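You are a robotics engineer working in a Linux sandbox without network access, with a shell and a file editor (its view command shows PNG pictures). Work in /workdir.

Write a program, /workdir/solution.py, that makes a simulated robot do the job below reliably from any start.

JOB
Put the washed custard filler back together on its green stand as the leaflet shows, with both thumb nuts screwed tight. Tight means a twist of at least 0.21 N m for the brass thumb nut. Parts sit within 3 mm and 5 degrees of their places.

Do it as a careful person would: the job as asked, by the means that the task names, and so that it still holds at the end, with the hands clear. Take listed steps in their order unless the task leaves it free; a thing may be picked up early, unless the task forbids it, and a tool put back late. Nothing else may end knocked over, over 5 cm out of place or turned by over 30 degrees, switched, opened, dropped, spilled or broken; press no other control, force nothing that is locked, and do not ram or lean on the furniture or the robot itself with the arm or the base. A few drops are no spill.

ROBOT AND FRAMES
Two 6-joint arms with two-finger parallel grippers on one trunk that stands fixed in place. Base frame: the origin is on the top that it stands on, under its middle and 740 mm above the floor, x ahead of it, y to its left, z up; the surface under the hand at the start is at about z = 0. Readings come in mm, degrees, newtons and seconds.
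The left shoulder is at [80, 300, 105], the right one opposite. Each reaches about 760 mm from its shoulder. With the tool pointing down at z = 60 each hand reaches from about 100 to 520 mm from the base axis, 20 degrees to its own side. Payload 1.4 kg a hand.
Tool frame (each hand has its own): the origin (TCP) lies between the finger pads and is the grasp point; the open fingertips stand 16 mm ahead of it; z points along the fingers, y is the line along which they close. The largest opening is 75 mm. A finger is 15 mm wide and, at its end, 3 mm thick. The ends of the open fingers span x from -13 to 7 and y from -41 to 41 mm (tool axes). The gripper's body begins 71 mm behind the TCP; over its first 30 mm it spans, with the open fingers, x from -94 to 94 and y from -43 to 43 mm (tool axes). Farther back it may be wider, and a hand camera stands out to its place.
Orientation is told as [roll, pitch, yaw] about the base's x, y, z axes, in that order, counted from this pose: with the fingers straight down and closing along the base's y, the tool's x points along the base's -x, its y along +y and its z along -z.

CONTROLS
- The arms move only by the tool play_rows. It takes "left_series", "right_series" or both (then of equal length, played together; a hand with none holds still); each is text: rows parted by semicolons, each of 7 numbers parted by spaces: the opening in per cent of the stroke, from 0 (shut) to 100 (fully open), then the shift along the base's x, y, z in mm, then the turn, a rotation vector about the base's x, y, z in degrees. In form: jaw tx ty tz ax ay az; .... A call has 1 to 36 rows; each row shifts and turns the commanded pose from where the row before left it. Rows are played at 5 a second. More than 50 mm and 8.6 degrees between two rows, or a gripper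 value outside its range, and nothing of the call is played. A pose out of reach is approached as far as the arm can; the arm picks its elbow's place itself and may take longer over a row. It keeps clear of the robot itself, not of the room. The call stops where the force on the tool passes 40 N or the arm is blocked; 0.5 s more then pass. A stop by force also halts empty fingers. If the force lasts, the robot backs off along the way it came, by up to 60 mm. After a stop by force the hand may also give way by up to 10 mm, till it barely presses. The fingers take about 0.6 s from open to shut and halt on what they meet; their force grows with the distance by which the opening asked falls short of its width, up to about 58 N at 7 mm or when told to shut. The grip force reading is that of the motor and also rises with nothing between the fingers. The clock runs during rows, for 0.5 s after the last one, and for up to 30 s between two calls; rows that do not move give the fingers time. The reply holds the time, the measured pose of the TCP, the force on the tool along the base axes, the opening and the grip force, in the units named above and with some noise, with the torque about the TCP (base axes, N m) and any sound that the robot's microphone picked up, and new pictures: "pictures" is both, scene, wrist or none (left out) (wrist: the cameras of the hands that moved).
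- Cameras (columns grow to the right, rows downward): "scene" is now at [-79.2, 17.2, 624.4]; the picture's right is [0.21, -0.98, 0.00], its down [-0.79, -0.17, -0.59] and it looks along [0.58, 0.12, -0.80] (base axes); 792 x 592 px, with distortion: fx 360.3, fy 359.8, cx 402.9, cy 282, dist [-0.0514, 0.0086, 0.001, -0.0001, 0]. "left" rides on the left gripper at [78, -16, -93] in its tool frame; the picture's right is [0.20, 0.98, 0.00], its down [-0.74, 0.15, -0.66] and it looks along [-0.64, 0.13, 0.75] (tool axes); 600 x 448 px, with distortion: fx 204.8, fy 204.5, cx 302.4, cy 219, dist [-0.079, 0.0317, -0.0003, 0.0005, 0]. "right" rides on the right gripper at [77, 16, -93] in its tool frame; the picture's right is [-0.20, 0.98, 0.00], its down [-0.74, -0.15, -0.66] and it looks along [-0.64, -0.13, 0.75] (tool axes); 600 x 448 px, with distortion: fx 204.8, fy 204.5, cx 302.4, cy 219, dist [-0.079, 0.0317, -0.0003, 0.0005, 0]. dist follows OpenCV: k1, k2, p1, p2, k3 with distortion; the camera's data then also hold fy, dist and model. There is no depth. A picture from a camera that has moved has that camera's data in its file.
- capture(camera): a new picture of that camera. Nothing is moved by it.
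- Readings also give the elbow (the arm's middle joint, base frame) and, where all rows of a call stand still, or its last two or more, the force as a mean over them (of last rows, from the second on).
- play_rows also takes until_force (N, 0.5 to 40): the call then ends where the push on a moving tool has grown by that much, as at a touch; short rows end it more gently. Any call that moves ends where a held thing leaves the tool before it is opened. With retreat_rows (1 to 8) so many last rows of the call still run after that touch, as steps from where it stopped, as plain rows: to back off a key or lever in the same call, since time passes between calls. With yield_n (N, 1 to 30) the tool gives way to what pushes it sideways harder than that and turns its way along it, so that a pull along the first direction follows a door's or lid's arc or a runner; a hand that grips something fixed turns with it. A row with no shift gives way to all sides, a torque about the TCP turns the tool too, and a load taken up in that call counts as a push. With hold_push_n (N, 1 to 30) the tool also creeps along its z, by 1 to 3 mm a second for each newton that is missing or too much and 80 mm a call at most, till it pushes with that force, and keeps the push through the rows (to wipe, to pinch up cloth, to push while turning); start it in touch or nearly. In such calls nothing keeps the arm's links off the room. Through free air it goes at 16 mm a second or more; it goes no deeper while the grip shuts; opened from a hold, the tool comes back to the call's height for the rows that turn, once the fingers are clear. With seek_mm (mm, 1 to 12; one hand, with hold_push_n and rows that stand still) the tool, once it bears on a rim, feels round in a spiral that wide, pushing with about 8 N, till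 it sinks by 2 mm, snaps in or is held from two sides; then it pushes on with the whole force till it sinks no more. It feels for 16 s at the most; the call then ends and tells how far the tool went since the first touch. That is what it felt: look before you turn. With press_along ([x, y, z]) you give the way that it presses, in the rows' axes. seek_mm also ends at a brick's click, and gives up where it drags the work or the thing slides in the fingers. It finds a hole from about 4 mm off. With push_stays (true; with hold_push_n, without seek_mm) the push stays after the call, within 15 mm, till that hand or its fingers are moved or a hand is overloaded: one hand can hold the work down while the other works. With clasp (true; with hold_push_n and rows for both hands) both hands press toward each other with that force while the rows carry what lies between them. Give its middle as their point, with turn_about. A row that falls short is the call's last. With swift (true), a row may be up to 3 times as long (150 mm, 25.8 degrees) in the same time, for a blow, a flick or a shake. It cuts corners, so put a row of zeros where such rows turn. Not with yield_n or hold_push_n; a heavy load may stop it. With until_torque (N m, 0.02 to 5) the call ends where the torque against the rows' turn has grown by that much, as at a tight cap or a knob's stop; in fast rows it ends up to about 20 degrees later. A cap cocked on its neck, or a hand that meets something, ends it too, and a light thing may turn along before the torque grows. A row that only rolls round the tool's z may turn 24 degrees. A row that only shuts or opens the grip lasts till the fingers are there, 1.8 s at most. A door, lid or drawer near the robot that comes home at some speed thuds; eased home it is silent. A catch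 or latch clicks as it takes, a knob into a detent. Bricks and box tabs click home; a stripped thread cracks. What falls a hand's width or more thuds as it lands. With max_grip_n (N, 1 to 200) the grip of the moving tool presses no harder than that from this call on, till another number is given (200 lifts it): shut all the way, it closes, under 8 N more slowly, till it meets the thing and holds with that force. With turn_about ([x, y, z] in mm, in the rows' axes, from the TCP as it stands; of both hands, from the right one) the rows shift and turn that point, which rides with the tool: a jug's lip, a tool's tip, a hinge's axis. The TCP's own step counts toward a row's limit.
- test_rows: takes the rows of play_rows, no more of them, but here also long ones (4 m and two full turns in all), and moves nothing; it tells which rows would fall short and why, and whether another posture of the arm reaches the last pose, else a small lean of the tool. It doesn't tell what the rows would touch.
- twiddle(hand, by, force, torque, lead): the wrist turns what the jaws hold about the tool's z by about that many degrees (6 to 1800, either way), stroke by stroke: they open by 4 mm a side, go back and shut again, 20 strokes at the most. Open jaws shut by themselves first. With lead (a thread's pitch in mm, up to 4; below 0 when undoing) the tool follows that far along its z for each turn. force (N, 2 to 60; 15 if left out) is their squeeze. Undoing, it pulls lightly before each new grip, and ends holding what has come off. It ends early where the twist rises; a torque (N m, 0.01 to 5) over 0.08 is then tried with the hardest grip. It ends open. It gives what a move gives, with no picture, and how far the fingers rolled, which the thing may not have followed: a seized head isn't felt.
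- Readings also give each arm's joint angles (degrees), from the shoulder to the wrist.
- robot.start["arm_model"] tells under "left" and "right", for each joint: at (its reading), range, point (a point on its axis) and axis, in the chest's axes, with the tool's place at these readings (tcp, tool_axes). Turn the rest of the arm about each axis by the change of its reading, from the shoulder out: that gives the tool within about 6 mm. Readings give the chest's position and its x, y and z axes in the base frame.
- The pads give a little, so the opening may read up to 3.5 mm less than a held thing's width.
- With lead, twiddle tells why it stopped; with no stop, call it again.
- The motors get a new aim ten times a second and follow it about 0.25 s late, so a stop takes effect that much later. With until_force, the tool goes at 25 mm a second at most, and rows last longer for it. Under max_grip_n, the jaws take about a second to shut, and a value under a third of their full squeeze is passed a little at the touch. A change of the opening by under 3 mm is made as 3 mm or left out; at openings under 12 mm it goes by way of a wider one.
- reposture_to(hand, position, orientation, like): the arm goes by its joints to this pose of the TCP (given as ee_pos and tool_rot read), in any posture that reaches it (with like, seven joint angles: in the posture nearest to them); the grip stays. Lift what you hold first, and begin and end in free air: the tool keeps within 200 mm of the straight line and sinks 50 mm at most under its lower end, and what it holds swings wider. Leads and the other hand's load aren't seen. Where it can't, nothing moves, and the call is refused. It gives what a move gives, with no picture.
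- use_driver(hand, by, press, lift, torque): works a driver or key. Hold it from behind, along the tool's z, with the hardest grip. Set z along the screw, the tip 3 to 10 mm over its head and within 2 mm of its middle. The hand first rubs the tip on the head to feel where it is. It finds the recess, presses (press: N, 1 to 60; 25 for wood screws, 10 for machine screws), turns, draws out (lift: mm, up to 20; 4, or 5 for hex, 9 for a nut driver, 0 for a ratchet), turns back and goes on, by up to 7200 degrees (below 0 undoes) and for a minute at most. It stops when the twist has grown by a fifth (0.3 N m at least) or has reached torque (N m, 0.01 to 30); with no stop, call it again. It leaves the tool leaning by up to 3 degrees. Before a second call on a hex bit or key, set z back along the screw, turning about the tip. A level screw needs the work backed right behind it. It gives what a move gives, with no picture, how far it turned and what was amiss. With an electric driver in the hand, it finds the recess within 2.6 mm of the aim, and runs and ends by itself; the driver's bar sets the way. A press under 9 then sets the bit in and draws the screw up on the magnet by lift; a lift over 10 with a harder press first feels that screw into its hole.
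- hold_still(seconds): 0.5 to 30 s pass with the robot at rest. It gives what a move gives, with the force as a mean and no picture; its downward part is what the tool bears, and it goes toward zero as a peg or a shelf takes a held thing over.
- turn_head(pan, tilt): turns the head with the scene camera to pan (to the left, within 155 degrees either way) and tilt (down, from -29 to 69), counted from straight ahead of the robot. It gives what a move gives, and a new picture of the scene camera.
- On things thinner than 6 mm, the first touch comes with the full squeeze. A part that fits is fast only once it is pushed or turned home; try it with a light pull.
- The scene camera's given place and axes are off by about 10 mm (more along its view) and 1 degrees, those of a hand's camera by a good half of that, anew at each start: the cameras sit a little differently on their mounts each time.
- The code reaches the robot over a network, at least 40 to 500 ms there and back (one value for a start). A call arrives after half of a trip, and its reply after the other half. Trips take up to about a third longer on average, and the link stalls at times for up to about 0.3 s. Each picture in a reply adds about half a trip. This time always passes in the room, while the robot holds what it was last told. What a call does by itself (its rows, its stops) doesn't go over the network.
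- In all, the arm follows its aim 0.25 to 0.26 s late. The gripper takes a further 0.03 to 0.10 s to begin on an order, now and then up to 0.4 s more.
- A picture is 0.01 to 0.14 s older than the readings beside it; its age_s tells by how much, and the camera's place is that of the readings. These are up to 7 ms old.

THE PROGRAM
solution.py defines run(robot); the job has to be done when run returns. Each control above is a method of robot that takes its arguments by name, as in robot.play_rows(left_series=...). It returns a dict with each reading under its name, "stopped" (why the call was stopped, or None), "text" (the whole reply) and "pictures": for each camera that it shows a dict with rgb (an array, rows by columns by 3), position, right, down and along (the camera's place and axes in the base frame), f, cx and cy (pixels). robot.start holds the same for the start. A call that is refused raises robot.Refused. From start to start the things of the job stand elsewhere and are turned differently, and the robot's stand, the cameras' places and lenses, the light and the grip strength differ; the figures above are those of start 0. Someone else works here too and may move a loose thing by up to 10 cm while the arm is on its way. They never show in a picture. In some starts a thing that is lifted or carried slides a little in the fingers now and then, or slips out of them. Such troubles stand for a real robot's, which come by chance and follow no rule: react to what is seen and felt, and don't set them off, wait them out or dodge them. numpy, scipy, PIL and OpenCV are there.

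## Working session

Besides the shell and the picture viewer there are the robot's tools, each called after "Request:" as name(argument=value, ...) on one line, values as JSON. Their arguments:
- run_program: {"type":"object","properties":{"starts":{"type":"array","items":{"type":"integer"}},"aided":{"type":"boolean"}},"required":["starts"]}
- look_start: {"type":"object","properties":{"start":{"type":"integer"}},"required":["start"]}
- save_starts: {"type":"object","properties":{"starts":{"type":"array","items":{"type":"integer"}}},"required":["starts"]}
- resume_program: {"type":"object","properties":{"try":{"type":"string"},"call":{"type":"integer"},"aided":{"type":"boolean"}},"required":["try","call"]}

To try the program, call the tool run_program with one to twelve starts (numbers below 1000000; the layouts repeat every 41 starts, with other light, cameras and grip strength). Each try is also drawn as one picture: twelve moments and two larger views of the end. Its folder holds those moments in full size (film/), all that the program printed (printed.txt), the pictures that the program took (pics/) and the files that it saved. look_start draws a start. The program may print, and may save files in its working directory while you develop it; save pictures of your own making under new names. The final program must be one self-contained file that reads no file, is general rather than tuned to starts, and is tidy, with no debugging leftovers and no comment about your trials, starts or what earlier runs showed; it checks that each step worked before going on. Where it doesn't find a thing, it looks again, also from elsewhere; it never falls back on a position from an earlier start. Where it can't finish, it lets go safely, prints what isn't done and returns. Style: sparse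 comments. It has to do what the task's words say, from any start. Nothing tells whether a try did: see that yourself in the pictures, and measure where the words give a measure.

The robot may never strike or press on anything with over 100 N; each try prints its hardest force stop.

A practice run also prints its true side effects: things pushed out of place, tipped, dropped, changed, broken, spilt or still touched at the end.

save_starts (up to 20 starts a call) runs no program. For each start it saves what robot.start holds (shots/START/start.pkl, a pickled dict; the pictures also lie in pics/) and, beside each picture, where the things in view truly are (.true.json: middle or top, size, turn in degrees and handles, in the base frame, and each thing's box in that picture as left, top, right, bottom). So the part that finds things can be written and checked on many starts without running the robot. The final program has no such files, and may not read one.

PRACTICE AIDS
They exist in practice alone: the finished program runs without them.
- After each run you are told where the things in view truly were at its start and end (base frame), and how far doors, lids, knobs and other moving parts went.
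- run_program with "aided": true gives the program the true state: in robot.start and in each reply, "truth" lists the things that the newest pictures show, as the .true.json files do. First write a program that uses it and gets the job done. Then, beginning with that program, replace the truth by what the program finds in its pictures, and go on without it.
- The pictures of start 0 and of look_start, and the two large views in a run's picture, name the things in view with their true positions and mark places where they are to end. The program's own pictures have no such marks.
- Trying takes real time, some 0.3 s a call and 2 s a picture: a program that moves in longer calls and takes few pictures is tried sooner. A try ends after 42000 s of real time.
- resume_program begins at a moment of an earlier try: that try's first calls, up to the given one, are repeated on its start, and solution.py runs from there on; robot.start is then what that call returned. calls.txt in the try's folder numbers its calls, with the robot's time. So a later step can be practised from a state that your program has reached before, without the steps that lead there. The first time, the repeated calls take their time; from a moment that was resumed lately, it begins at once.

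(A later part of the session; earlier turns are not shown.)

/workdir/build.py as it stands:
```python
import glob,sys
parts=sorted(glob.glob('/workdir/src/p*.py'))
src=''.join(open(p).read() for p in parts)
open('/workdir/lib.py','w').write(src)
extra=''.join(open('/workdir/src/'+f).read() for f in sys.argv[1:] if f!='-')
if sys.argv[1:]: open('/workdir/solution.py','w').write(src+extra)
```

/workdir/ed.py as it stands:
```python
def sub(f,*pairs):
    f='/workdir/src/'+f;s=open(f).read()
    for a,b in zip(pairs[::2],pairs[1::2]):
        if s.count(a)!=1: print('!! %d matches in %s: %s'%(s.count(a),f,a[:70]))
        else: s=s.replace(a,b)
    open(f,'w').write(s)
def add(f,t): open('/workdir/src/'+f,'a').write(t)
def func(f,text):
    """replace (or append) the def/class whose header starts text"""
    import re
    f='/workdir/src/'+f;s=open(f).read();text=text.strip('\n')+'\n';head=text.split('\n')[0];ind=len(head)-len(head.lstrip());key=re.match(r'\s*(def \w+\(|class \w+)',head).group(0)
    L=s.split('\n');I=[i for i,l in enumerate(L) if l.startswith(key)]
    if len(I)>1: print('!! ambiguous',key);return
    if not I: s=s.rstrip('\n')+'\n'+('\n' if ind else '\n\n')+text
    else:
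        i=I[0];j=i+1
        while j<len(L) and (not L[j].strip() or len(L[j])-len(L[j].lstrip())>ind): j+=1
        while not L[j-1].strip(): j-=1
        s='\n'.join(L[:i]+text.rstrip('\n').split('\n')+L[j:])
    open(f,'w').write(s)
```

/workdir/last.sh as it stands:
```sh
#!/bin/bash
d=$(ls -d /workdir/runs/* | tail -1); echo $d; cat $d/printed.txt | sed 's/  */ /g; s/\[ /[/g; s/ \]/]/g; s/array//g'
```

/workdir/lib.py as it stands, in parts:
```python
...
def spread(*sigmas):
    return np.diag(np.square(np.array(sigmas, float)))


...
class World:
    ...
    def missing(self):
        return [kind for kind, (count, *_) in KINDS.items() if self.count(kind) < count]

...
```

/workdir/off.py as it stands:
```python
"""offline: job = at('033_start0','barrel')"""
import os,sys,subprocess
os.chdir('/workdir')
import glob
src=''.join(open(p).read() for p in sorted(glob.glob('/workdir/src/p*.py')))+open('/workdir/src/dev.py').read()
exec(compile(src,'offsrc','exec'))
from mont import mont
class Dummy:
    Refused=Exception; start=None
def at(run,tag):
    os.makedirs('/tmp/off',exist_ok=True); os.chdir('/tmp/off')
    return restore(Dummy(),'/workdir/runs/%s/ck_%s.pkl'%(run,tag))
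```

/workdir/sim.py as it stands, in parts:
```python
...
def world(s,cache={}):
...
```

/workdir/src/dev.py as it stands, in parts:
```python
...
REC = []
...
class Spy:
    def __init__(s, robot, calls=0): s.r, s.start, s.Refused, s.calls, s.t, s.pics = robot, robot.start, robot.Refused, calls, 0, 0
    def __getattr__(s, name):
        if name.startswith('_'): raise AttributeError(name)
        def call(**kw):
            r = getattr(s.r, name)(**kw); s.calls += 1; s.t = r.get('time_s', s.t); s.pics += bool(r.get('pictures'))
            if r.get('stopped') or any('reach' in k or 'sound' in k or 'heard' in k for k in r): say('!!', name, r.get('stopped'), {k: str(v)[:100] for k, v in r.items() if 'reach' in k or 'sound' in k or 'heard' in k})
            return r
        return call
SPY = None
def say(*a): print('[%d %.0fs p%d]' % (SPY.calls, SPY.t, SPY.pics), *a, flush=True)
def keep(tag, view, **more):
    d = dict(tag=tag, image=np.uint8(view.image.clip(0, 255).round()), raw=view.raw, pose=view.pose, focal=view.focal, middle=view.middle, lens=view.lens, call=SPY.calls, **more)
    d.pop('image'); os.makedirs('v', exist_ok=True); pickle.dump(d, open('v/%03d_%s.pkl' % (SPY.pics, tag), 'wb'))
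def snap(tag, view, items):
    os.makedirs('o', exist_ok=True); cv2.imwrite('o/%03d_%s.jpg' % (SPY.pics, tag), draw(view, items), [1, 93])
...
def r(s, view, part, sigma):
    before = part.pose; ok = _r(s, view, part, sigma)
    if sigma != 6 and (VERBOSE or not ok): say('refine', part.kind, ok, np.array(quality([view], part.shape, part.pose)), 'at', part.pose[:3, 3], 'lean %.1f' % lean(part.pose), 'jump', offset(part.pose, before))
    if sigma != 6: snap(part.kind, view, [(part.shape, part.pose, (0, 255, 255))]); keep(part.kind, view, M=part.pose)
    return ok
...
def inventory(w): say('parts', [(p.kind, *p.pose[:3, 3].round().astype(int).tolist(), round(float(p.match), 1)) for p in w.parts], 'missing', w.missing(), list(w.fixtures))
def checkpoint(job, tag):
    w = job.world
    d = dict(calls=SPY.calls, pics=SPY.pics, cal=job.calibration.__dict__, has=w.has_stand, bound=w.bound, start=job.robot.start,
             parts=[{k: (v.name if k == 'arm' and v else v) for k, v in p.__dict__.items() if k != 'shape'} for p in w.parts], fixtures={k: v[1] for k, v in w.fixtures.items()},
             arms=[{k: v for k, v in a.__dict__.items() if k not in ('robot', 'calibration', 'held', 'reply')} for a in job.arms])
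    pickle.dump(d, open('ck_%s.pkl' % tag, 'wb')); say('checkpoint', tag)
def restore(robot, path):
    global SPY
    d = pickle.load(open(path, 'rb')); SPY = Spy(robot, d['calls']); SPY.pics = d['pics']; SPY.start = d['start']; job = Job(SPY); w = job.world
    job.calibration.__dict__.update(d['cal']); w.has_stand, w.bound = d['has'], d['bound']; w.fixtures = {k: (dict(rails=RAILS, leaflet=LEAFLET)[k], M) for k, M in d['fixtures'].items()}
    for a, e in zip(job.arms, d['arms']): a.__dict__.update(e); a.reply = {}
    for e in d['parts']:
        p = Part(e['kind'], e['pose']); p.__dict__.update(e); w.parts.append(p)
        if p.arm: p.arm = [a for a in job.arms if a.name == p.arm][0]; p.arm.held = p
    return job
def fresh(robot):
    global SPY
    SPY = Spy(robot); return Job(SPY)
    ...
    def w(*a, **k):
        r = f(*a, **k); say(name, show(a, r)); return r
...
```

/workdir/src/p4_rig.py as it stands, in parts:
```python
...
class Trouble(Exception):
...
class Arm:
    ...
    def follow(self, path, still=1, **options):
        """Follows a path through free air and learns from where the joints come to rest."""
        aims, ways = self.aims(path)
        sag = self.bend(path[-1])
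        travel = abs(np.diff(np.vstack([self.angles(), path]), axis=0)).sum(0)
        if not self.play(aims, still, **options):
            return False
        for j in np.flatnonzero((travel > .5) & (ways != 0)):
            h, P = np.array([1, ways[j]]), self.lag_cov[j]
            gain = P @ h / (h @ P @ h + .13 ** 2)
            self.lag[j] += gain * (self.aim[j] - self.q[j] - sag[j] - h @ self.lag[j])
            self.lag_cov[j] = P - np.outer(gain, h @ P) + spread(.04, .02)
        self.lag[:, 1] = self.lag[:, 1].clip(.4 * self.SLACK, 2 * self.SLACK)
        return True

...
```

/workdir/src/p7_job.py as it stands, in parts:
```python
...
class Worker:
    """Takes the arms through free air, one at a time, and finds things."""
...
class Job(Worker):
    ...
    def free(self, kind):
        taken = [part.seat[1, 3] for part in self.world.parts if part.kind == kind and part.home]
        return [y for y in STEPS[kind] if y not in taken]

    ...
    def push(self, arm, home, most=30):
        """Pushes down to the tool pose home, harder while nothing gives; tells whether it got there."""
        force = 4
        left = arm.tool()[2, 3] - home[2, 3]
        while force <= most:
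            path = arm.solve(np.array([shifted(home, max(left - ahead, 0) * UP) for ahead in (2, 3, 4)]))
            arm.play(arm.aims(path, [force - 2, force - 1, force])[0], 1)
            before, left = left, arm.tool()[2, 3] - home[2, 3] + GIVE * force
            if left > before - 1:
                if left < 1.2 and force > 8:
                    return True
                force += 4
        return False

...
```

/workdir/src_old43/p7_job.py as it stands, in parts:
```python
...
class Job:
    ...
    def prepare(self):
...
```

Request:
resume_program(try="043_start0", call=519, aided=true)

```text
start 0: the program ran to its end; ended at 1857 s after 143 calls; force stops 0; side effects: none; picture: runs/045_start0/film.png
truly, at the start (base frame, mm): custard filler stand middle [315.0, 50.0, 84.0], turned -90.0 degrees; white nozzle middle [408.0, 368.0, 26.0], turned 17.0 degrees; white nozzle middle [209.0, 99.0, 26.0], turned -172.0 degrees; white nozzle middle [131.0, 104.0, 26.0], turned -152.0 degrees; blue gasket middle [255.0, -260.0, 18.0], turned -90.0 degrees; red valve middle [245.0, 420.0, 42.0], turned -90.0 degrees; red valve middle [245.0, 350.0, 42.0], turned -90.0 degrees; red valve middle [245.0, 280.0, 42.0], turned -90.0 degrees; amber barrel middle [355.0, 473.0, 31.0], turned 30.0 degrees; amber barrel middle [208.0, 32.0, 31.0], turned 175.0 degrees; amber barrel middle [167.0, 487.0, 31.0], turned -76.0 degrees; clamp plate middle [345.0, -260.0, 19.0], turned -90.0 degrees; wooden push bar middle [460.0, -266.0, 21.0], turned 52.0 degrees; black piston middle [490.0, -60.0, 44.0], turned -4.0 degrees; black piston middle [452.0, 250.0, 44.0], turned -57.0 degrees; black piston middle [461.0, 91.0, 44.0], turned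 20.0 degrees
truly, at the end (base frame, mm): custard filler stand middle [315.0, 50.0, 84.0], turned -90.0 degrees; blue gasket middle [315.0, 50.0, 82.0], turned -90.0 degrees; red valve middle [471.0, -40.0, 9.0], turned -33.0 degrees; amber barrel middle [315.0, 51.0, 115.0], turned -46.0 degrees; amber barrel middle [314.0, -25.0, 115.0], turned 174.0 degrees; amber barrel middle [314.0, 127.0, 115.0], turned -121.0 degrees; clamp plate middle [315.0, 51.0, 149.0], turned -90.0 degrees; wooden push bar middle [314.0, 51.0, 197.0], turned 90.0 degrees; black piston middle [314.0, -26.0, 162.0], turned 11.0 degrees; black piston middle [315.0, 51.0, 162.0], turned -87.0 degrees; black piston middle [314.0, 127.0, 162.0], turned 49.0 degrees; brass thumb nut middle [315.0, 172.0, 160.0], turned 56.0 degrees; brass thumb nut middle [315.0, -72.0, 160.0], turned -18.0 degrees
2.2] op 27.4 45.5
[646 1827s p143] settle True 3 [-0.11 -0.44  0.48  0.15  0.11  0.03]
[647 1828s p144]    play r foot [ -0.05  -0.29 210.08] [ 0.1 -0.1] yaw 179.9 pull [ 1.8 -2.6  1.3 -2.7  2.4  2.6] F [2.8 2.  1.9] op 27.4 45.6
[647 1828s p144] weigh bar True [0.81 0.4  0.7 ] jump [ 0.04 -0.05  0.01 -0.07  0.03  0.14] foot [ -0.    -0.31 210.05] up [ 0.24 -0.12]
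[648 1831s p144]    play r foot [ -1.76   0.26 201.27] [-0.1 -0.3] yaw -179.8 pull [ 1.4 -2.3  1.4 -2.8  2.5  1.1] F [1.3 3.1 3.2] op 27.4 45.3
[649 1832s p144]    play r foot [ -1.34  -0.79 192.66] [0.3 0.3] yaw 180.0 pull [ 0.1 -1.3  1.   0.1  3.7  2.6] F [1.5 2.5 0.5] op 27.4 44.9
[650 1834s p144]    play r foot [ -1.14  -0.66 187.46] [0.5 0.3] yaw -179.9 pull [ 0.3 -1.7  2.  -0.8  2.8  1.1] F [1.  3.7 3.1] op 27.4 44.8
[651 1835s p144]    play r foot [ -2.65   0.53 187.67] [-0.1  0.1] yaw -179.8 pull [ 0.8 -1.3  1.7 -0.4  3.3  1.8] F [2.7 3.4 5.9] op 27.4 45.8
[652 1837s p144]    play r foot [ -2.24  -0.91 187.08] [0.5 0.4] yaw -179.7 pull [0.1 1.8 1.6 2.9 3.  1.2] F [-3.2 -1.2  4.8] op 27.4 45.4
[653 1838s p144]    play r foot [ -2.53  -0.55 187.14] [0.3 0.2] yaw -179.7 pull [-0.1  0.8  3.3  3.6  6.6  2.7] F [ 1.9  2.1 12.1] op 27.4 45.0
[654 1840s p144]    play r foot [ -3.42  -0.64 186.91] [0.7 0.5] yaw -179.7 pull [-0.2  3.9  3.2  5.   8.2  2.7] F [-1.7 -0.5 13.6] op 27.4 45.3
[655 1842s p144]    play r foot [ -4.53  -1.3  186.52] [0.5 0.1] yaw -179.6 pull [-0.2  3.3  4.3  8.2  9.7  2.6] F [ 1.8  0.9 16.7] op 27.4 45.1
[656 1843s p144]    play r foot [ -6.03  -1.56 184.1 ] [0.9 0.6] yaw -179.6 pull [-0.6  4.2  4.9 10.2 10.9  2.4] F [ 0.8  2.5 20.9] op 27.4 45.8
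[657 1845s p144]    play r foot [ -5.33  -1.47 180.49] [1.6 1.5] yaw -179.5 pull [-0.4  5.5  4.5  8.8 11.1  1. ] F [-2.3 -0.9 20.8] op 27.4 44.5
[658 1846s p144]    play r foot [ -5.94  -1.52 183.95] [0.8 0.4] yaw -179.6 pull [-0.5  4.4  4.5 10.6 11.1  2.5] F [ 0.3  2.2 21.1] op 27.4 44.9
[658 1846s p144] push True
[659 1848s p144]    play r foot [ -2.1    0.22 186.9 ] [-0.1  0. ] yaw -179.9 pull [ 0.3 -0.6  1.7 -0.8  1.7  2.3] F [-0.7  0.5  2.9] op 27.4 45.2
[660 1850s p144]    play r foot [ -2.13  -0.26 186.93] [0. 0.] yaw -179.9 pull [ 0.5 -0.6  1.6 -0.8  1.8  2.3] F [1.2 0.8 1.1] op 40.3 0.0
[661 1852s p145]    q [0.83 0.82 0.86]
[661 1852s p145] on_seat ('bar', 0.0, -1.4)
[661 1852s p145] [('bar', 314.0, 51.0, 197.0, 0), ('barrel', 314.0, -25.0, 115.0, 0), ('barrel', 314.0, 127.0, 115.0, 0), ('barrel', 315.0, 51.0, 115.0, 0)]
```

```bash
cd /workdir && ./last.sh | cut -c1-190 | head -70
```

```text
/workdir/runs/045_start0
[519 0s p118] parts [('gasket', 313, 49, 80, 1.5), ('plate', 313, 49, 146, 1.1), ('rack', 275, 350, -1, 1.6), ('bar', 456, -270, 12, 1.8), ('valve', 313, 49, 77, 2.6), ('valve', 312, -27, 77
[521 1538s p119] refine piston True [0.78 0.73 1.] at [488.19 -63.76 -1.64] lean 0.1 jump [4.01 -1.01 -1.55 -0. -0.07 0.]
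[521 1538s p119] plan piston [488. -64.] cost 28 ('right', ([29., 33., 75., 47., 89., -1.]), '24') 0.0s
[524 1546s p121] settle False 2 [-2.38 4.62 -0.49 -0.35 0.45 0.61]
[524 1546s p121] refine piston True [0.82 0.75 1.] at [488.65 -63.36 -1.6] lean 0.1 jump [0.15 0.39 0.45 -0.02 0.1 -0.]
[528 1556s p121] settle True 3 [-0.26 0.78 -1.51 -0.16 -0.18 0.13]
[529 1559s p121] play r tool [485.49 -64.01 59.79] [20.6 11.4] yaw -149.9 pull [1.7 0.5 0.6 -0.7 2.9 2.] F [-0.6 -0.2 1.] op 14.8 36.1
[530 1562s p121] play r foot [175.24 -110.26 39.32] [-0.1 -0.] yaw 0.5 pull [1.3 0.8 -1.4 0.8 2.1 1.3] F [-3.7 -1.9 -2.1] op 14.8 35.8
[530 1562s p121] pick ('piston', 'right', [489.0, -63.0, -2.0], '24')
[531 1566s p122] play r foot [-2.55 -76.6 163.16] [0.9 -0.1] yaw 15.1 pull [2.6 0.6 0.2 0.7 1.7 2.3] F [0. -0.7 -0.3] op 14.8 36.3
[531 1566s p122] gauge True [0.88 0.79 0.37] jump [1.31 0.34 1.03 0.08 -0.17 0.01] stand [313.16 49.] -0.49
[531 1566s p122] weigh piston True [0.76 0.79 0.77] jump [-1.29 -0.43 0.13 0.33 -0.38 -0.15] foot [-0.58 -75.93 164.52] up [0.22 -0.14]
[532 1568s p122] play r foot [1.35 -76.15 157.58] [-0.6 -0.1] yaw 14.9 pull [2.2 -1.6 0.2 -0.7 3.6 2.3] F [3.3 2.1 2.2] op 14.8 36.1
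[533 1571s p122] play r foot [0.38 -76.96 157.15] [-0.1 0.2] yaw 15.0 pull [2.4 -1.7 0.5 -1.2 3.5 2.4] F [2.1 1.9 1.4] op 14.8 35.7
[534 1574s p122] play r foot [-0.04 -76.07 156.27] [0.1 0.1] yaw 15.1 pull [2.3 -1.8 0.6 -1.3 3.7 2.4] F [1.9 2. 2.3] op 14.8 35.9
[534 1574s p122] settle True 3 [0.05 0.03 0.28 -0.11 0.08 0.09]
[535 1575s p123] play r foot [-0.04 -76.07 156.27] [0.1 0.1] yaw 15.1 pull [2.3 -1.8 0.6 -1.3 3.7 2.4] F [3.1 1.1 2.1] op 14.8 35.7
[535 1575s p123] gauge True [0.88 0.79 0.35] jump [-0.52 1.06 0.16 0.11 0.1 0.05] stand [313.1 49.16] -0.46
[535 1575s p123] weigh piston True [0.76 0.8 0.77] jump [-0.04 0.03 0.19 0.02 0.12 -0.] foot [-0.13 -75.18 156.13] up [0.24 0.08]
[536 1578s p123] play r foot [0.63 -76.07 144.26] [-0.2 0.1] yaw 15.0 pull [1.4 -1.7 0.3 -0.8 3.4 1.4] F [3.5 2.6 1.2] op 14.8 36.2
[537 1579s p123] play r foot [0.26 -75.55 139.25] [0.1 -0.1] yaw 14.8 pull [1. -0.8 0.9 0.8 1.5 2.1] F [1.6 2.8 4.8] op 14.8 35.6
[538 1581s p123] play r foot [-0.33 -74.92 139.12] [-0.5 -0.5] yaw 15.1 pull [2. -0.3 1. 0.8 3.6 0.3] F [2. 1. 5.9] op 14.8 35.5
[539 1582s p123] play r foot [-0.75 -75.02 138.57] [-0.4 -0.6] yaw 15.3 pull [0.6 0.7 1.6 2.4 1.5 0.5] F [1.2 0.5 7.2] op 14.8 35.8
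[540 1584s p123] play r foot [-0.54 -75.32 132.49] [0.2 -0.] yaw 14.8 pull [0.7 1.1 1.8 4.5 3.8 1.9] F [-0.2 1.3 9.8] op 14.8 35.5
[541 1586s p123] play r foot [-0.57 -75.06 132.05] [-0.3 -0.6] yaw 14.7 pull [0.7 1.6 2. 4.3 3.8 -0.2] F [0.2 2.1 12.4] op 14.8 35.9
[542 1587s p123] play r foot [-1.36 -76.11 123.72] [0.6 0.5] yaw 15.2 pull [0.6 1.7 2.4 5.9 4. 0.3] F [1. 2.6 11.6] op 14.8 36.0
[543 1589s p123] play r foot [-1.18 -76.07 117.45] [0.4 0.1] yaw 14.9 pull [0.8 2. 2.3 6.1 4. 2.] F [0.7 1.1 11.3] op 14.8 35.6
[544 1590s p123] play r foot [-1.71 -74.99 117.34] [0.1 -0.2] yaw 15.1 pull [1.2 2.3 2.7 5.8 4. 0.1] F [-0.4 1.9 15.3] op 14.8 36.1
[545 1592s p123] play r foot [-3.09 -77.13 116.46] [1.1 0.9] yaw 15.2 pull [0.6 4.4 2.8 7.2 4.1 0.2] F [-2.4 -1.3 16.] op 15.0 36.5
[546 1593s p123] play r foot [-3.63 -77.2 114.62] [0.5 0.2] yaw 15.4 pull [0.5 4.2 3.6 9. 4.3 1.3] F [1. 2.2 21.7] op 15.0 36.3
[547 1595s p123] play r foot [-3.3 -77.02 113.88] [1.4 1.1] yaw 15.2 pull [0.7 5.1 3.3 8.9 4.3 2.1] F [-1.6 -1.1 19.2] op 15.0 36.6
[547 1595s p123] push True
[548 1596s p123] play r foot [-0.9 -76.65 117.44] [0.9 1.1] yaw 14.9 pull [1. 0.3 0.8 0. 2.5 1.7] F [-0.2 -0.6 4.5] op 15.0 36.7
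[549 1598s p123] play r foot [-0.84 -76.44 117.64] [0.8 1.] yaw 14.9 pull [1. 0.3 0.7 0.1 2.5 1.7] F [0.9 0.2 2.] op 27.9 0.0
[550 1601s p124] gauge True [0.91 0.75 0.31] jump [0.65 1.21 0.75 0.13 -0.09 0.06] stand [313.11 49.11] -0.47
[550 1601s p124] q [0.72 0.7 0.65]
[550 1601s p124] on_seat ('piston', -76.0, -1.5)
[550 1601s p124] [('piston', 314.0, -26.0, 162.0, 0)]
[559 1629s p126] pick ('piston', 'left', [454.0, 249.0, -2.0], '24')
[586 1683s p130] push True
[589 1689s p131] on_seat ('piston', 0.0, -0.6)
[597 1711s p134] pick ('piston', 'left', [461.0, 88.0, -2.0], '24')
[628 1775s p138] push True
[631 1781s p139] on_seat ('piston', 76.0, -2.1)
[631 1781s p139] [('piston', 314.0, -26.0, 162.0, 0), ('piston', 314.0, 127.0, 162.0, 0), ('piston', 315.0, 51.0, 162.0, 0)]
[631 1781s p139] checkpoint piston
[633 1790s p140] gauge True [0.86 0.57 0.39] jump [1. -0.23 0.27 -0.02 -0.05 -0.17] stand [313.06 49.27] -0.45
[633 1790s p140] refine bar True [0.96 0.78 0.75] at [457.33 -269.03 12.03] lean 9.3 jump [1. 1.14 -0.43 0.06 0.24 -0.02]
[633 1790s p140] plan bar [457. -269.] cost 50 ('right', ([1., 14., 112., 33., 71., -49.]), '35/0') 0.1s
[636 1798s p142] settle True 2 [-1.07 0.45 -1.31 0.2 0.03 0.47]
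[636 1798s p142] gauge True [0.79 0.21 0.41] jump [0.03 0.39 0.38 0.05 0.18 -0.17] stand [313.1 49.14] -0.47
[636 1798s p142] refine bar True [0.93 0.72 0.91] at [456.64 -270.56 12.44] lean 8.7 jump [-0.66 -1.57 0.44 0.52 0.75 -0.15]
[640 1808s p142] settle False 3 [0.4 -1.75 -1.01 -0.23 -0.1 -0.16]
[641 1811s p142] play r tool [453.57 -272.76 27.97] [19.7 18.4] yaw -125.0 pull [1.2 -0.3 1.1 -1.8 1.6 2.3] F [-0.4 0.7 0.5] op 27.4 45.7
[642 1813s p142] play r foot [145.23 -317.99 52.52] [0.2 8.6] yaw 143.2 pull [0.3 -2.2 -0.5 -0.6 0.6 1.7] F [0.2 0. -2.1] op 27.4 45.1
[642 1813s p142] pick ('bar', 'right', [457.0, -271.0, 12.0], '35/0')
[643 1818s p143] play r foot [0.67 -0.1 217.76] [0.1 0.1] yaw -179.8 pull [1.5 -0.1 0.9 -0.6 -0.3 2.7] F [-0.3 -2.3 -0.6] op 27.4 45.1
[643 1818s p143] weigh bar True [0.78 0.39 0.7] jump [0.17 0.21 0.16 -0.25 0.01 0.28] foot [0.47 -0.15 217.52] up [0.48 0.15]
[644 1821s p143] play r foot [0.7 -0.35 212.54] [0.1 -0.4] yaw -179.7 pull [2. -2.7 1.6 -2.9 2.4 3.1] F [2.3 2.8 2.1] op 27.4 45.1
[645 1824s p143] play r foot [-0.67 0.99 210.19] [0.2 -0.1] yaw 179.8 pull [1.4 -2.7 1.4 -2.7 2.2 2.4] F [2.4 2.7 1.5] op 27.4 45.2
[646 1827s p143] play r foot [-0.14 -0.4 210.09] [0.1 -0.2] yaw -180.0 pull [1.8 -2.6 1.3 -2.7 2.5 2.7] F [3. 2.9 2.2] op 27.4 45.5
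[646 1827s p143] settle True 3 [-0.11 -0.44 0.48 0.15 0.11 0.03]
[647 1828s p144] play r foot [-0.05 -0.29 210.08] [0.1 -0.1] yaw 179.9 pull [1.8 -2.6 1.3 -2.7 2.4 2.6] F [2.8 2. 1.9] op 27.4 45.6
[647 1828s p144] weigh bar True [0.81 0.4 0.7] jump [0.04 -0.05 0.01 -0.07 0.03 0.14] foot [-0. -0.31 210.05] up [0.24 -0.12]
[648 1831s p144] play r foot [-1.76 0.26 201.27] [-0.1 -0.3] yaw -179.8 pull [1.4 -2.3 1.4 -2.8 2.5 1.1] F [1.3 3.1 3.2] op 27.4 45.3
[649 1832s p144] play r foot [-1.34 -0.79 192.66] [0.3 0.3] yaw 180.0 pull [0.1 -1.3 1. 0.1 3.7 2.6] F [1.5 2.5 0.5] op 27.4 44.9
[650 1834s p144] play r foot [-1.14 -0.66 187.46] [0.5 0.3] yaw -179.9 pull [0.3 -1.7 2. -0.8 2.8 1.1] F [1. 3.7 3.1] op 27.4 44.8
[651 1835s p144] play r foot [-2.65 0.53 187.67] [-0.1 0.1] yaw -179.8 pull [0.8 -1.3 1.7 -0.4 3.3 1.8] F [2.7 3.4 5.9] op 27.4 45.8
[652 1837s p144] play r foot [-2.24 -0.91 187.08] [0.5 0.4] yaw -179.7 pull [0.1 1.8 1.6 2.9 3. 1.2] F [-3.2 -1.2 4.8] op 27.4 45.4
```

View /workdir/runs/045_start0/film.png

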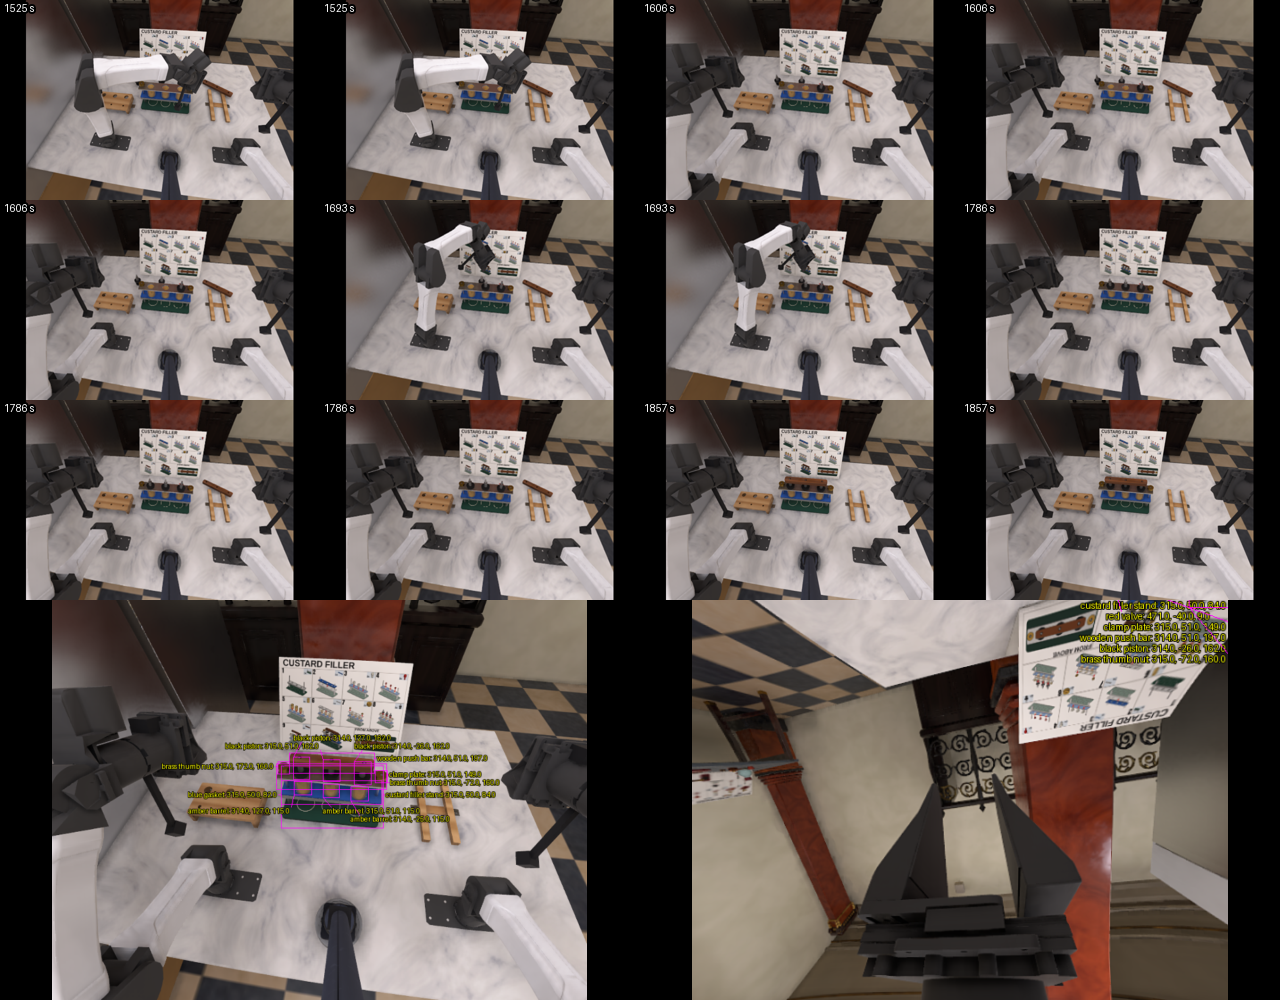

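```bash
cd /workdir && cat > /tmp/e1.py <<'EOF'
from ed import *
sub('p7_job.py','GIVE * force','GIVE * max(force - 10, 0)','if left < 1.2 and force > 8:','if left < (1.2 if force > 8 else 0):')
sub('p4_rig.py','''        for j in np.flatnonzero((travel > .5) & (ways != 0)):
            h, P = np.array([1, ways[j]]), self.lag_cov[j]
            gain = P @ h / (h @ P @ h + .13 ** 2)
            self.lag[j] += gain * (self.aim[j] - self.q[j] - sag[j] - h @ self.lag[j])
''','''        for j in np.flatnonzero((travel > .5) & (ways != 0) & (self.force[2] < 6)):
            h = np.array([1, ways[j]])
            miss = self.aim[j] - self.q[j] - sag[j] - h @ self.lag[j]
            P = self.lag_cov[j] + spread(.4, .3) * max(abs(miss) - .3, 0) ** 2
            gain = P @ h / (h @ P @ h + .13 ** 2)
            self.lag[j] += gain * miss
''')
sub('dev.py',"def say(*a): print('[%d %.0fs p%d]' % (SPY.calls, SPY.t, SPY.pics), *a, flush=True)",
'''import builtins, re, traceback
def say(*a):
    with open('log.txt', 'a') as f: builtins.print('[%d %.0fs p%d]' % (SPY.calls, SPY.t, SPY.pics), *a, file=f)
    if ECHO: builtins.print(*a)
ECHO = False
def print(*a):
    say('>>', *a); REC.append('%d %s' % (SPY.calls, ' '.join(map(str, a))[:70]))''',
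"            if r.get('stopped') or any(","""            if r.get('truth'): s.note(r['truth'])
            if r.get('stopped') and 'torque' not in r['stopped'] or any(""",
"    def __getattr__(s, name):","""    def note(s, T):
        s.truth = T
        with open('truth.pkl', 'ab') as f: pickle.dump((s.calls, s.pics, T), f)
    def __getattr__(s, name):""",
"s.r, s.start, s.Refused,","s.truth = []; s.r, s.start, s.Refused,",
"call=SPY.calls, **more)","call=SPY.calls, truth=SPY.truth, **more)")
add('dev.py','''_sc = World.scan
def sc(s, view):
    m = s.missing(); t = time.process_time(); _sc(s, view)
    if m:
        say('scan', 'head' if view.blurred else 'hand', m, '->', s.missing(), '%.1fs' % (time.process_time() - t))
        snap('scan', s.prepare(view, s.parts), [(p.shape, p.pose, (0, 0, 255) if p.doubted else (0, 255, 255)) for p in s.parts]); keep('scan', view, blurred=view.blurred)
World.scan = sc
_su = Worker.survey
def su(s):
    if not getattr(s.world, 'ready', 0): _su(s); inventory(s.world); checkpoint(s, 'ready'); s.world.ready = 1
Worker.survey = su
_fi = Job.fill
def fi(s, kind):
    if s.free(kind) or kind == 'nut' and not s.clamped: _fi(s, kind); checkpoint(s, kind)
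    if kind == UNTIL: raise Trouble('until')
Job.fill = fi
UNTIL = None
_run, _Job = run, Job
def whole(job):
    global Job
    Job = lambda robot: job
    try: _run(SPY)
    except Exception: say(traceback.format_exc()); REC.append(traceback.format_exc()[-300:])
    builtins.print(' | '.join(REC)[-900:], 'cpu %.0f' % time.process_time())
''')
sub('dev.py',"d = dict(calls=SPY.calls,","d = dict(clamped=job.clamped, calls=SPY.calls,","    return job\ndef fresh","    job.clamped = d.get('clamped', False); w.ready = 1\n    return job\ndef fresh")
EOF
PYTHONPATH=. python /tmp/e1.py
cat > src/x0.py <<'EOF'

def run(robot):
    global VERBOSE
    VERBOSE = False
    whole(fresh(robot))
EOF
cat > log.sh <<'EOF'
#!/bin/bash
# log.sh RUNPREFIX [grep pattern]
for d in /workdir/runs/$1*; do echo "== $(basename $d)"; cat $d/log.txt | sed 's/  */ /g; s/\[ /[/g; s/ \]/]/g; s/array//g; s/np.float64//g; s/np\.//g; s/\.0,/,/g' | tr -d "'" | grep -E "${2:-.}" | cut -c1-${3:-200}; done
EOF
chmod +x log.sh; sed -i 's/^exec(compile(src,.offsrc.,.exec.))/&\nprint=builtins.print/' off.py; python build.py dev.py x0.py && python -c "import solution" && echo ok
```

```text
ok
```

Request:
run_program(starts=[0,3,4,5], aided=true)

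```text
start 0: the program ran to its end; ended at 2454 s after 917 calls; force stops 0; side effects: none; picture: runs/046_start0/film.png
truly, at the start (base frame, mm): custard filler stand middle [315.0, 50.0, 84.0], turned -90.0 degrees; white nozzle middle [408.0, 368.0, 26.0], turned 17.0 degrees; white nozzle middle [209.0, 99.0, 26.0], turned -172.0 degrees; white nozzle middle [131.0, 104.0, 26.0], turned -152.0 degrees; blue gasket middle [255.0, -260.0, 18.0], turned -90.0 degrees; red valve middle [245.0, 420.0, 42.0], turned -90.0 degrees; red valve middle [245.0, 350.0, 42.0], turned -90.0 degrees; red valve middle [245.0, 280.0, 42.0], turned -90.0 degrees; amber barrel middle [355.0, 473.0, 31.0], turned 30.0 degrees; amber barrel middle [208.0, 32.0, 31.0], turned 175.0 degrees; amber barrel middle [167.0, 487.0, 31.0], turned -76.0 degrees; clamp plate middle [345.0, -260.0, 19.0], turned -90.0 degrees; wooden push bar middle [460.0, -266.0, 21.0], turned 52.0 degrees; black piston middle [490.0, -60.0, 44.0], turned -4.0 degrees; black piston middle [452.0, 250.0, 44.0], turned -57.0 degrees; black piston middle [461.0, 91.0, 44.0], turned 20.0 degrees
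truly, at the end (base frame, mm): custard filler stand middle [315.0, 50.0, 84.0], turned -90.0 degrees; blue gasket middle [315.0, 50.0, 82.0], turned -90.0 degrees; amber barrel middle [314.0, 127.0, 115.0], turned -31.0 degrees; amber barrel middle [315.0, -25.0, 115.0], turned 160.0 degrees; amber barrel middle [314.0, 51.0, 115.0], turned 149.0 degrees; clamp plate middle [315.0, 51.0, 149.0], turned -90.0 degrees; wooden push bar middle [314.0, 50.0, 197.0], turned 90.0 degrees; black piston middle [314.0, -25.0, 162.0], turned 11.0 degrees; black piston middle [314.0, 51.0, 162.0], turned -88.0 degrees; black piston middle [313.0, 127.0, 162.0], turned 49.0 degrees; brass thumb nut middle [315.0, 172.0, 160.0], turned 51.0 degrees; brass thumb nut middle [315.0, -72.0, 160.0], turned -51.0 degrees
359 the plate does not go in | 445 the plate is not right down | 484 the plate is not right down | 917 The filler is together and both nuts are tight. cpu 70

start 3: the program ran to its end; ended at 6597 s after 2794 calls; force stops 0; side effects: none; picture: runs/046_start3/film.png
truly, at the start (base frame, mm): custard filler stand middle [367.0, 4.0, 84.0], turned -89.0 degrees; white nozzle middle [193.0, 185.0, 26.0], turned -61.0 degrees; white nozzle middle [482.0, 168.0, 26.0], turned -133.0 degrees; white nozzle middle [477.0, 8.0, 26.0], turned -113.0 degrees; blue gasket middle [305.0, -310.0, 18.0], turned -90.0 degrees; red valve middle [295.0, 370.0, 42.0], turned -90.0 degrees; red valve middle [295.0, 300.0, 42.0], turned -90.0 degrees; red valve middle [295.0, 230.0, 42.0], turned -90.0 degrees; amber barrel middle [433.0, 472.0, 31.0], turned 68.0 degrees; amber barrel middle [539.0, 359.0, 31.0], turned -7.0 degrees; amber barrel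 middle [216.0, 396.0, 31.0], turned 10.0 degrees; clamp plate middle [395.0, -310.0, 19.0], turned -90.0 degrees; wooden push bar middle [209.0, -228.0, 9.0], turned -56.0 degrees; black piston middle [459.0, 290.0, 44.0], turned -104.0 degrees; black piston middle [116.0, 87.0, 44.0], turned 50.0 degrees; black piston middle [162.0, -35.0, 44.0], turned 66.0 degrees
truly, at the end (base frame, mm): custard filler stand middle [361.0, 3.0, 84.0], turned -89.0 degrees; white nozzle middle [363.0, -73.0, 74.0], turned -132.0 degrees; white nozzle middle [360.0, 3.0, 74.0], turned -80.0 degrees; blue gasket middle [361.0, 3.0, 82.0], turned 91.0 degrees; red valve middle [361.0, 3.0, 95.0], turned -165.0 degrees; red valve middle [267.0, -88.0, 9.0], turned -83.0 degrees; amber barrel middle [361.0, 2.0, 115.0], turned 26.0 degrees; amber barrel middle [363.0, -73.0, 115.0], turned -71.0 degrees; amber barrel middle [359.0, 79.0, 115.0], turned -93.0 degrees; clamp plate middle [349.0, -310.0, 19.0], turned -90.0 degrees; wooden push bar middle [209.0, -228.0, 9.0], turned -56.0 degrees; black piston middle [459.0, 290.0, 44.0], turned -104.0 degrees; black piston middle [116.0, 87.0, 44.0], turned 50.0 degrees; black piston middle [162.0, -35.0, 44.0], turned 66.0 degrees; brass thumb nut middle [264.0, 149.0, 9.0], turned 69.0 degrees; brass thumb nut middle [236.0, 90.0, 9.0], turned 110.0 degrees
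173 the nozzle does not go in | 260 the nozzle does not go in | 788 the barrel is not in the fingers | 886 the barrel does not go in | 1042 the barrel does not go in | 1168 the barrel does not go in | 1341 the barrel does not go in | 1446 the barrel does not go in | 1545 the barrel does not go in | 1633 the barrel does not go in | 1714 the barrel does not go in | 1820 the barrel does not go in | 1896 the barrel does not go in | 1961 the barrel does not go in | 2157 the plate does not go in | 2279 the plate does not go in | 2420 the plate does not go in | 2546 the plate does not go in | 2650 the plate does not go in | 2781 the plate does not go in | 2784 the right arm was stopped: out of reach | 2792 Giving up: too many tries have failed | 2794 Not done: 1 x plate not in place, 2 x nut not in place, 3 x piston not cpu 153

start 4: the program ran to its end; ended at 1672 s after 557 calls; force stops 0; side effects: none; picture: runs/046_start4/film.png
truly, at the start (base frame, mm): custard filler stand middle [363.0, -105.0, 84.0], turned -96.0 degrees; white nozzle middle [304.0, 380.0, 26.0], turned 108.0 degrees; white nozzle middle [185.0, -102.0, 26.0], turned -83.0 degrees; white nozzle middle [148.0, -6.0, 26.0], turned 125.0 degrees; blue gasket middle [305.0, -410.0, 18.0], turned -90.0 degrees; red valve middle [295.0, 270.0, 42.0], turned -90.0 degrees; red valve middle [295.0, 200.0, 42.0], turned -90.0 degrees; red valve middle [295.0, 130.0, 42.0], turned -90.0 degrees; amber barrel middle [516.0, 145.0, 31.0], turned -49.0 degrees; amber barrel middle [483.0, 314.0, 31.0], turned -112.0 degrees; amber barrel middle [414.0, 117.0, 31.0], turned 33.0 degrees; clamp plate middle [395.0, -410.0, 19.0], turned -90.0 degrees; wooden push bar middle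 [546.0, -452.0, 20.0], turned -6.0 degrees; black piston middle [516.0, -39.0, 44.0], turned 119.0 degrees; black piston middle [533.0, -315.0, 44.0], turned -117.0 degrees; black piston middle [495.0, -179.0, 44.0], turned -37.0 degrees
truly, at the end (base frame, mm): custard filler stand middle [364.0, -106.0, 84.0], turned -96.0 degrees; white nozzle middle [364.0, -105.0, 74.0], turned 43.0 degrees; white nozzle middle [465.0, -30.0, 13.0], turned 39.0 degrees; white nozzle middle [356.0, -182.0, 74.0], turned 88.0 degrees; blue gasket middle [364.0, -106.0, 82.0], turned 84.0 degrees; red valve middle [284.0, -49.0, 9.0], turned 113.0 degrees; red valve middle [379.0, -102.0, 17.0], turned -165.0 degrees; red valve middle [355.0, -181.0, 95.0], turned -96.0 degrees; amber barrel middle [516.0, 145.0, 31.0], turned -49.0 degrees; amber barrel middle [483.0, 314.0, 31.0], turned -112.0 degrees; amber barrel middle [414.0, 117.0, 31.0], turned 33.0 degrees; clamp plate middle [395.0, -410.0, 19.0], turned -90.0 degrees; wooden push bar middle [546.0, -452.0, 20.0], turned -6.0 degrees; black piston middle [516.0, -39.0, 44.0], turned 119.0 degrees; black piston middle [533.0, -315.0, 44.0], turned -117.0 degrees; black piston middle [495.0, -179.0, 44.0], turned -37.0 degrees
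224 the nozzle does not go in | 236 the nozzle is not in the fingers | 409 the valve is not in its place | 443 the valve is not in the fingers | 453 the valve is not in the fingers | 481 a valve is not to be found | 486 no way to bring the valve | 503 the valve has shifted | 510 the valve is not in the fingers | 520 the valve is not in the fingers | 536 the valve is not in the fingers | 544 the valve has shifted | 548 the valve has shifted | 552 the valve has shifted | 556 the valve has shifted | 556 Giving up: too many tries have failed | 557 Not done: 1 x valve not in place, 3 x barrel not in place, 1 x plate n cpu 84

start 5: the program ran to its end; ended at 1252 s after 345 calls; force stops 0; side effects: none; picture: runs/046_start5/film.png
truly, at the start (base frame, mm): custard filler stand middle [363.0, -80.0, 84.0], turned -83.0 degrees; white nozzle middle [272.0, 320.0, 26.0], turned 9.0 degrees; white nozzle middle [523.0, 111.0, 26.0], turned -87.0 degrees; white nozzle middle [172.0, 212.0, 26.0], turned -100.0 degrees; blue gasket middle [305.0, -410.0, 18.0], turned -90.0 degrees; red valve middle [295.0, 270.0, 42.0], turned -90.0 degrees; red valve middle [295.0, 200.0, 42.0], turned -90.0 degrees; red valve middle [295.0, 130.0, 42.0], turned -90.0 degrees; amber barrel middle [454.0, 262.0, 31.0], turned -55.0 degrees; amber barrel middle [161.0, -4.0, 31.0], turned 7.0 degrees; amber barrel middle [338.0, 359.0, 31.0], turned 129.0 degrees; clamp plate middle [395.0, -410.0, 19.0], turned -90.0 degrees; wooden push bar middle [534.0, -420.0, 20.0], turned -142.0 degrees; black piston middle [492.0, -150.0, 44.0], turned -108.0 degrees; black piston middle [493.0, -285.0, 44.0], turned 105.0 degrees; black piston middle [230.0, -249.0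, 44.0], turned 3.0 degrees
truly, at the end (base frame, mm): custard filler stand middle [363.0, -80.0, 84.0], turned -83.0 degrees; white nozzle middle [271.0, 397.0, 26.0], turned -8.0 degrees; white nozzle middle [362.0, -80.0, 74.0], turned -124.0 degrees; white nozzle middle [353.0, -5.0, 74.0], turned -167.0 degrees; blue gasket middle [363.0, -80.0, 82.0], turned -83.0 degrees; red valve middle [295.0, 270.0, 42.0], turned -90.0 degrees; red valve middle [295.0, 200.0, 42.0], turned -90.0 degrees; red valve middle [295.0, 130.0, 42.0], turned -90.0 degrees; amber barrel middle [454.0, 262.0, 31.0], turned -55.0 degrees; amber barrel middle [161.0, -4.0, 31.0], turned 7.0 degrees; amber barrel middle [338.0, 359.0, 31.0], turned 129.0 degrees; clamp plate middle [395.0, -410.0, 19.0], turned -90.0 degrees; wooden push bar middle [534.0, -420.0, 20.0], turned -142.0 degrees; black piston middle [492.0, -150.0, 44.0], turned -108.0 degrees; black piston middle [493.0, -285.0, 44.0], turned 105.0 degrees; black piston middle [230.0, -249.0, 44.0], turned 3.0 degrees
72 the nozzle is not where it was | 153 the nozzle is not right down | 190 a nozzle is not to be found | 211 a nozzle is not to be found | 220 the nozzle is not where it was | 239 the left hand has nowhere to look from | 239 a nozzle is not to be found | 254 the nozzle is not where it was | 272 the nozzle is not where it was | 284 the nozzle is not where it was | 300 the nozzle is not where it was | 311 the nozzle is not where it was | 335 the nozzle is not where it was | 344 the nozzle is not where it was | 344 Giving up: too many tries have failed | 345 Not done: 1 x nozzle not in place, 3 x valve not in place, 3 x barrel  cpu 199
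```

```bash
cd /workdir; ./log.sh 046_start0 . 170 | grep -v checkpoint | head -90
```

```text
== 046_start0
[3 12s p1] scan head [gasket, plate, rack, bar, valve, piston, barrel, nut, nozzle] -> [barrel] 3.9s
[17 88s p12] scan head [gasket, plate, rack, bar, valve, piston, barrel, nut, nozzle] -> [barrel] 3.8s
[17 88s p12] scan hand [barrel] -> [] 0.3s
[17 88s p12] parts [(gasket, 250, -261, 18, 1.5), (plate, 340, -263, 16, 1.3), (rack, 276, 349, -1, 1.5), (bar, 457, -272, 10, 1.9), (valve, 246, 278, 24, 2.6), (valve, 2
[25 118s p14] pick (gasket, right, [250, -263, 16.0], 17/-66)
[36 150s p17] on_seat (gasket, 0, 0.3)
[45 174s p19] pick (nozzle, right, [129, 103, 1.0], 10)
[54 194s p22] on_seat (nozzle, -76, 0.9)
[63 221s p24] pick (nozzle, left, [208, 98, 0.0], 10)
[78 254s p28] on_seat (nozzle, 76, 1.7)
[85 274s p30] pick (nozzle, left, [410, 366, 1.0], 10)
[95 297s p33] on_seat (nozzle, 0, 18.4)
[115 333s p35] push True
[117 336s p36] on_seat (nozzle, 0, 0.7)
[126 363s p39] pick (valve, left, [247, 349, 24.0], 10)
[135 383s p42] on_seat (valve, 76, 0.6)
[142 403s p44] pick (valve, left, [245, 279, 24.0], 10)
[161 447s p49] on_seat (valve, 0, 1.2)
[170 473s p52] pick (valve, left, [248, 418, 24.0], 17)
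[185 508s p56] on_seat (valve, -76, 0.9)
[194 538s p58] pick (barrel, right, [205, 31, 0.0], 10)
[204 561s p61] on_seat (barrel, -76, 0.2)
[213 590s p64] pick (barrel, left, [358, 471, 1.0], 10)
[224 616s p67] on_seat (barrel, 76, 1.4)
[232 645s p70] pick (barrel, left, [171, 487, -0.0], 17)
[246 681s p74] on_seat (barrel, 0, 0.4)
[255 709s p77] pick (plate, right, [340, -263, 16.0], 24/0)
[359 953s p96] >> the plate does not go in
[445 1154s p114] gauge False [0.52 0.57 0.39] jump [0. -0. 0. -0. 0. -0.] stand [313.19 48.24] -0.43
[445 1154s p114] on_seat (plate, 0, 4.4)
[445 1154s p114] >> the plate is not right down
[454 1178s p117] pick (plate, right, [315, 47, 152.0], 28/-0)
[484 1254s p125] on_seat (plate, 0, 4.7)
[484 1254s p125] >> the plate is not right down
[495 1282s p128] pick (plate, right, [313, 49, 153.0], 28/-0)
[503 1296s p131] on_seat (plate, 0, 1.8)
[512 1325s p134] pick (nut, left, [179, -79, -2.0], 17)
[522 1348s p137] on_seat (nut, 122, -0.6)
[533 1382s p140] pick (nut, right, [149, 31, -1.0], 17)
[544 1408s p143] on_seat (nut, -122, -0.5)
[639 1726s p145] run_down (False_, right, int64(90), 45, (152.4))
[720 2032s p148] run_down (True, right, int64(120), 24, (151.94))
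[775 2112s p151] tighten 191
[787 2138s p154] tighten 10
[800 2164s p157] tighten 14
[810 2192s p160] pick (piston, right, [488, -63, -0.0], 24)
[819 2214s p162] push True
[822 2220s p163] on_seat (piston, -76, -0.3)
[832 2250s p166] pick (piston, left, [455, 246, -1.0], 24)
[842 2273s p168] push True
[845 2279s p169] on_seat (piston, 0, -0.6)
[854 2304s p171] pick (piston, left, [461, 86, -2.0], 24)
[878 2356s p174] push True
[881 2362s p175] on_seat (piston, 76, -1.9)
[891 2391s p177] pick (bar, right, [457, -271, 13.0], 35/-1)
[913 2443s p181] push True
[916 2449s p182] on_seat (bar, 0, 0.1)
[917 2454s p182] >> The filler is together and both nuts are tight.
```

```bash
cd /workdir && for d in runs/046_* runs/045_start0; do echo $d; ls -l --time-style=+%H:%M:%S $d | awk '{print $6, $7}' | grep -E "ck_|solution|printed|film.png" | sort | tr '\n' ' '; echo; done; nproc; uptime
```

```text
runs/046_start0
00:00:00 film.png 00:15:13 ck_nut.pkl 00:20:14 ck_piston.pkl 00:22:28 ck_bar.pkl 00:22:31 printed.txt 23:04:09 solution.py 23:05:28 ck_ready.pkl 23:06:32 ck_gasket.pkl 23:10:10 ck_nozzle.pkl 23:12:21 ck_valve.pkl 23:14:51 ck_barrel.pkl 23:28:55 ck_plate.pkl 
runs/046_start3
00:00:00 film.png 01:59:25 ck_barrel.pkl 02:40:55 printed.txt 23:04:11 solution.py 23:05:26 ck_ready.pkl 23:07:31 ck_gasket.pkl 23:26:02 ck_nozzle.pkl 23:37:06 ck_valve.pkl 
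runs/046_start4
00:00:00 film.png 23:04:10 solution.py 23:05:22 ck_ready.pkl 23:06:52 ck_gasket.pkl 23:25:53 ck_nozzle.pkl 23:34:00 printed.txt 
runs/046_start5
00:00:00 film.png 23:04:11 solution.py 23:05:20 ck_ready.pkl 23:07:00 ck_gasket.pkl 23:24:14 printed.txt 
runs/045_start0
00:00:00 film.png 22:50:24 solution.py 22:59:23 ck_piston.pkl 23:01:47 printed.txt 
2
 02:44:15 up  5:29,  0 users,  load average: 0.14, 0.08, 0.02
```

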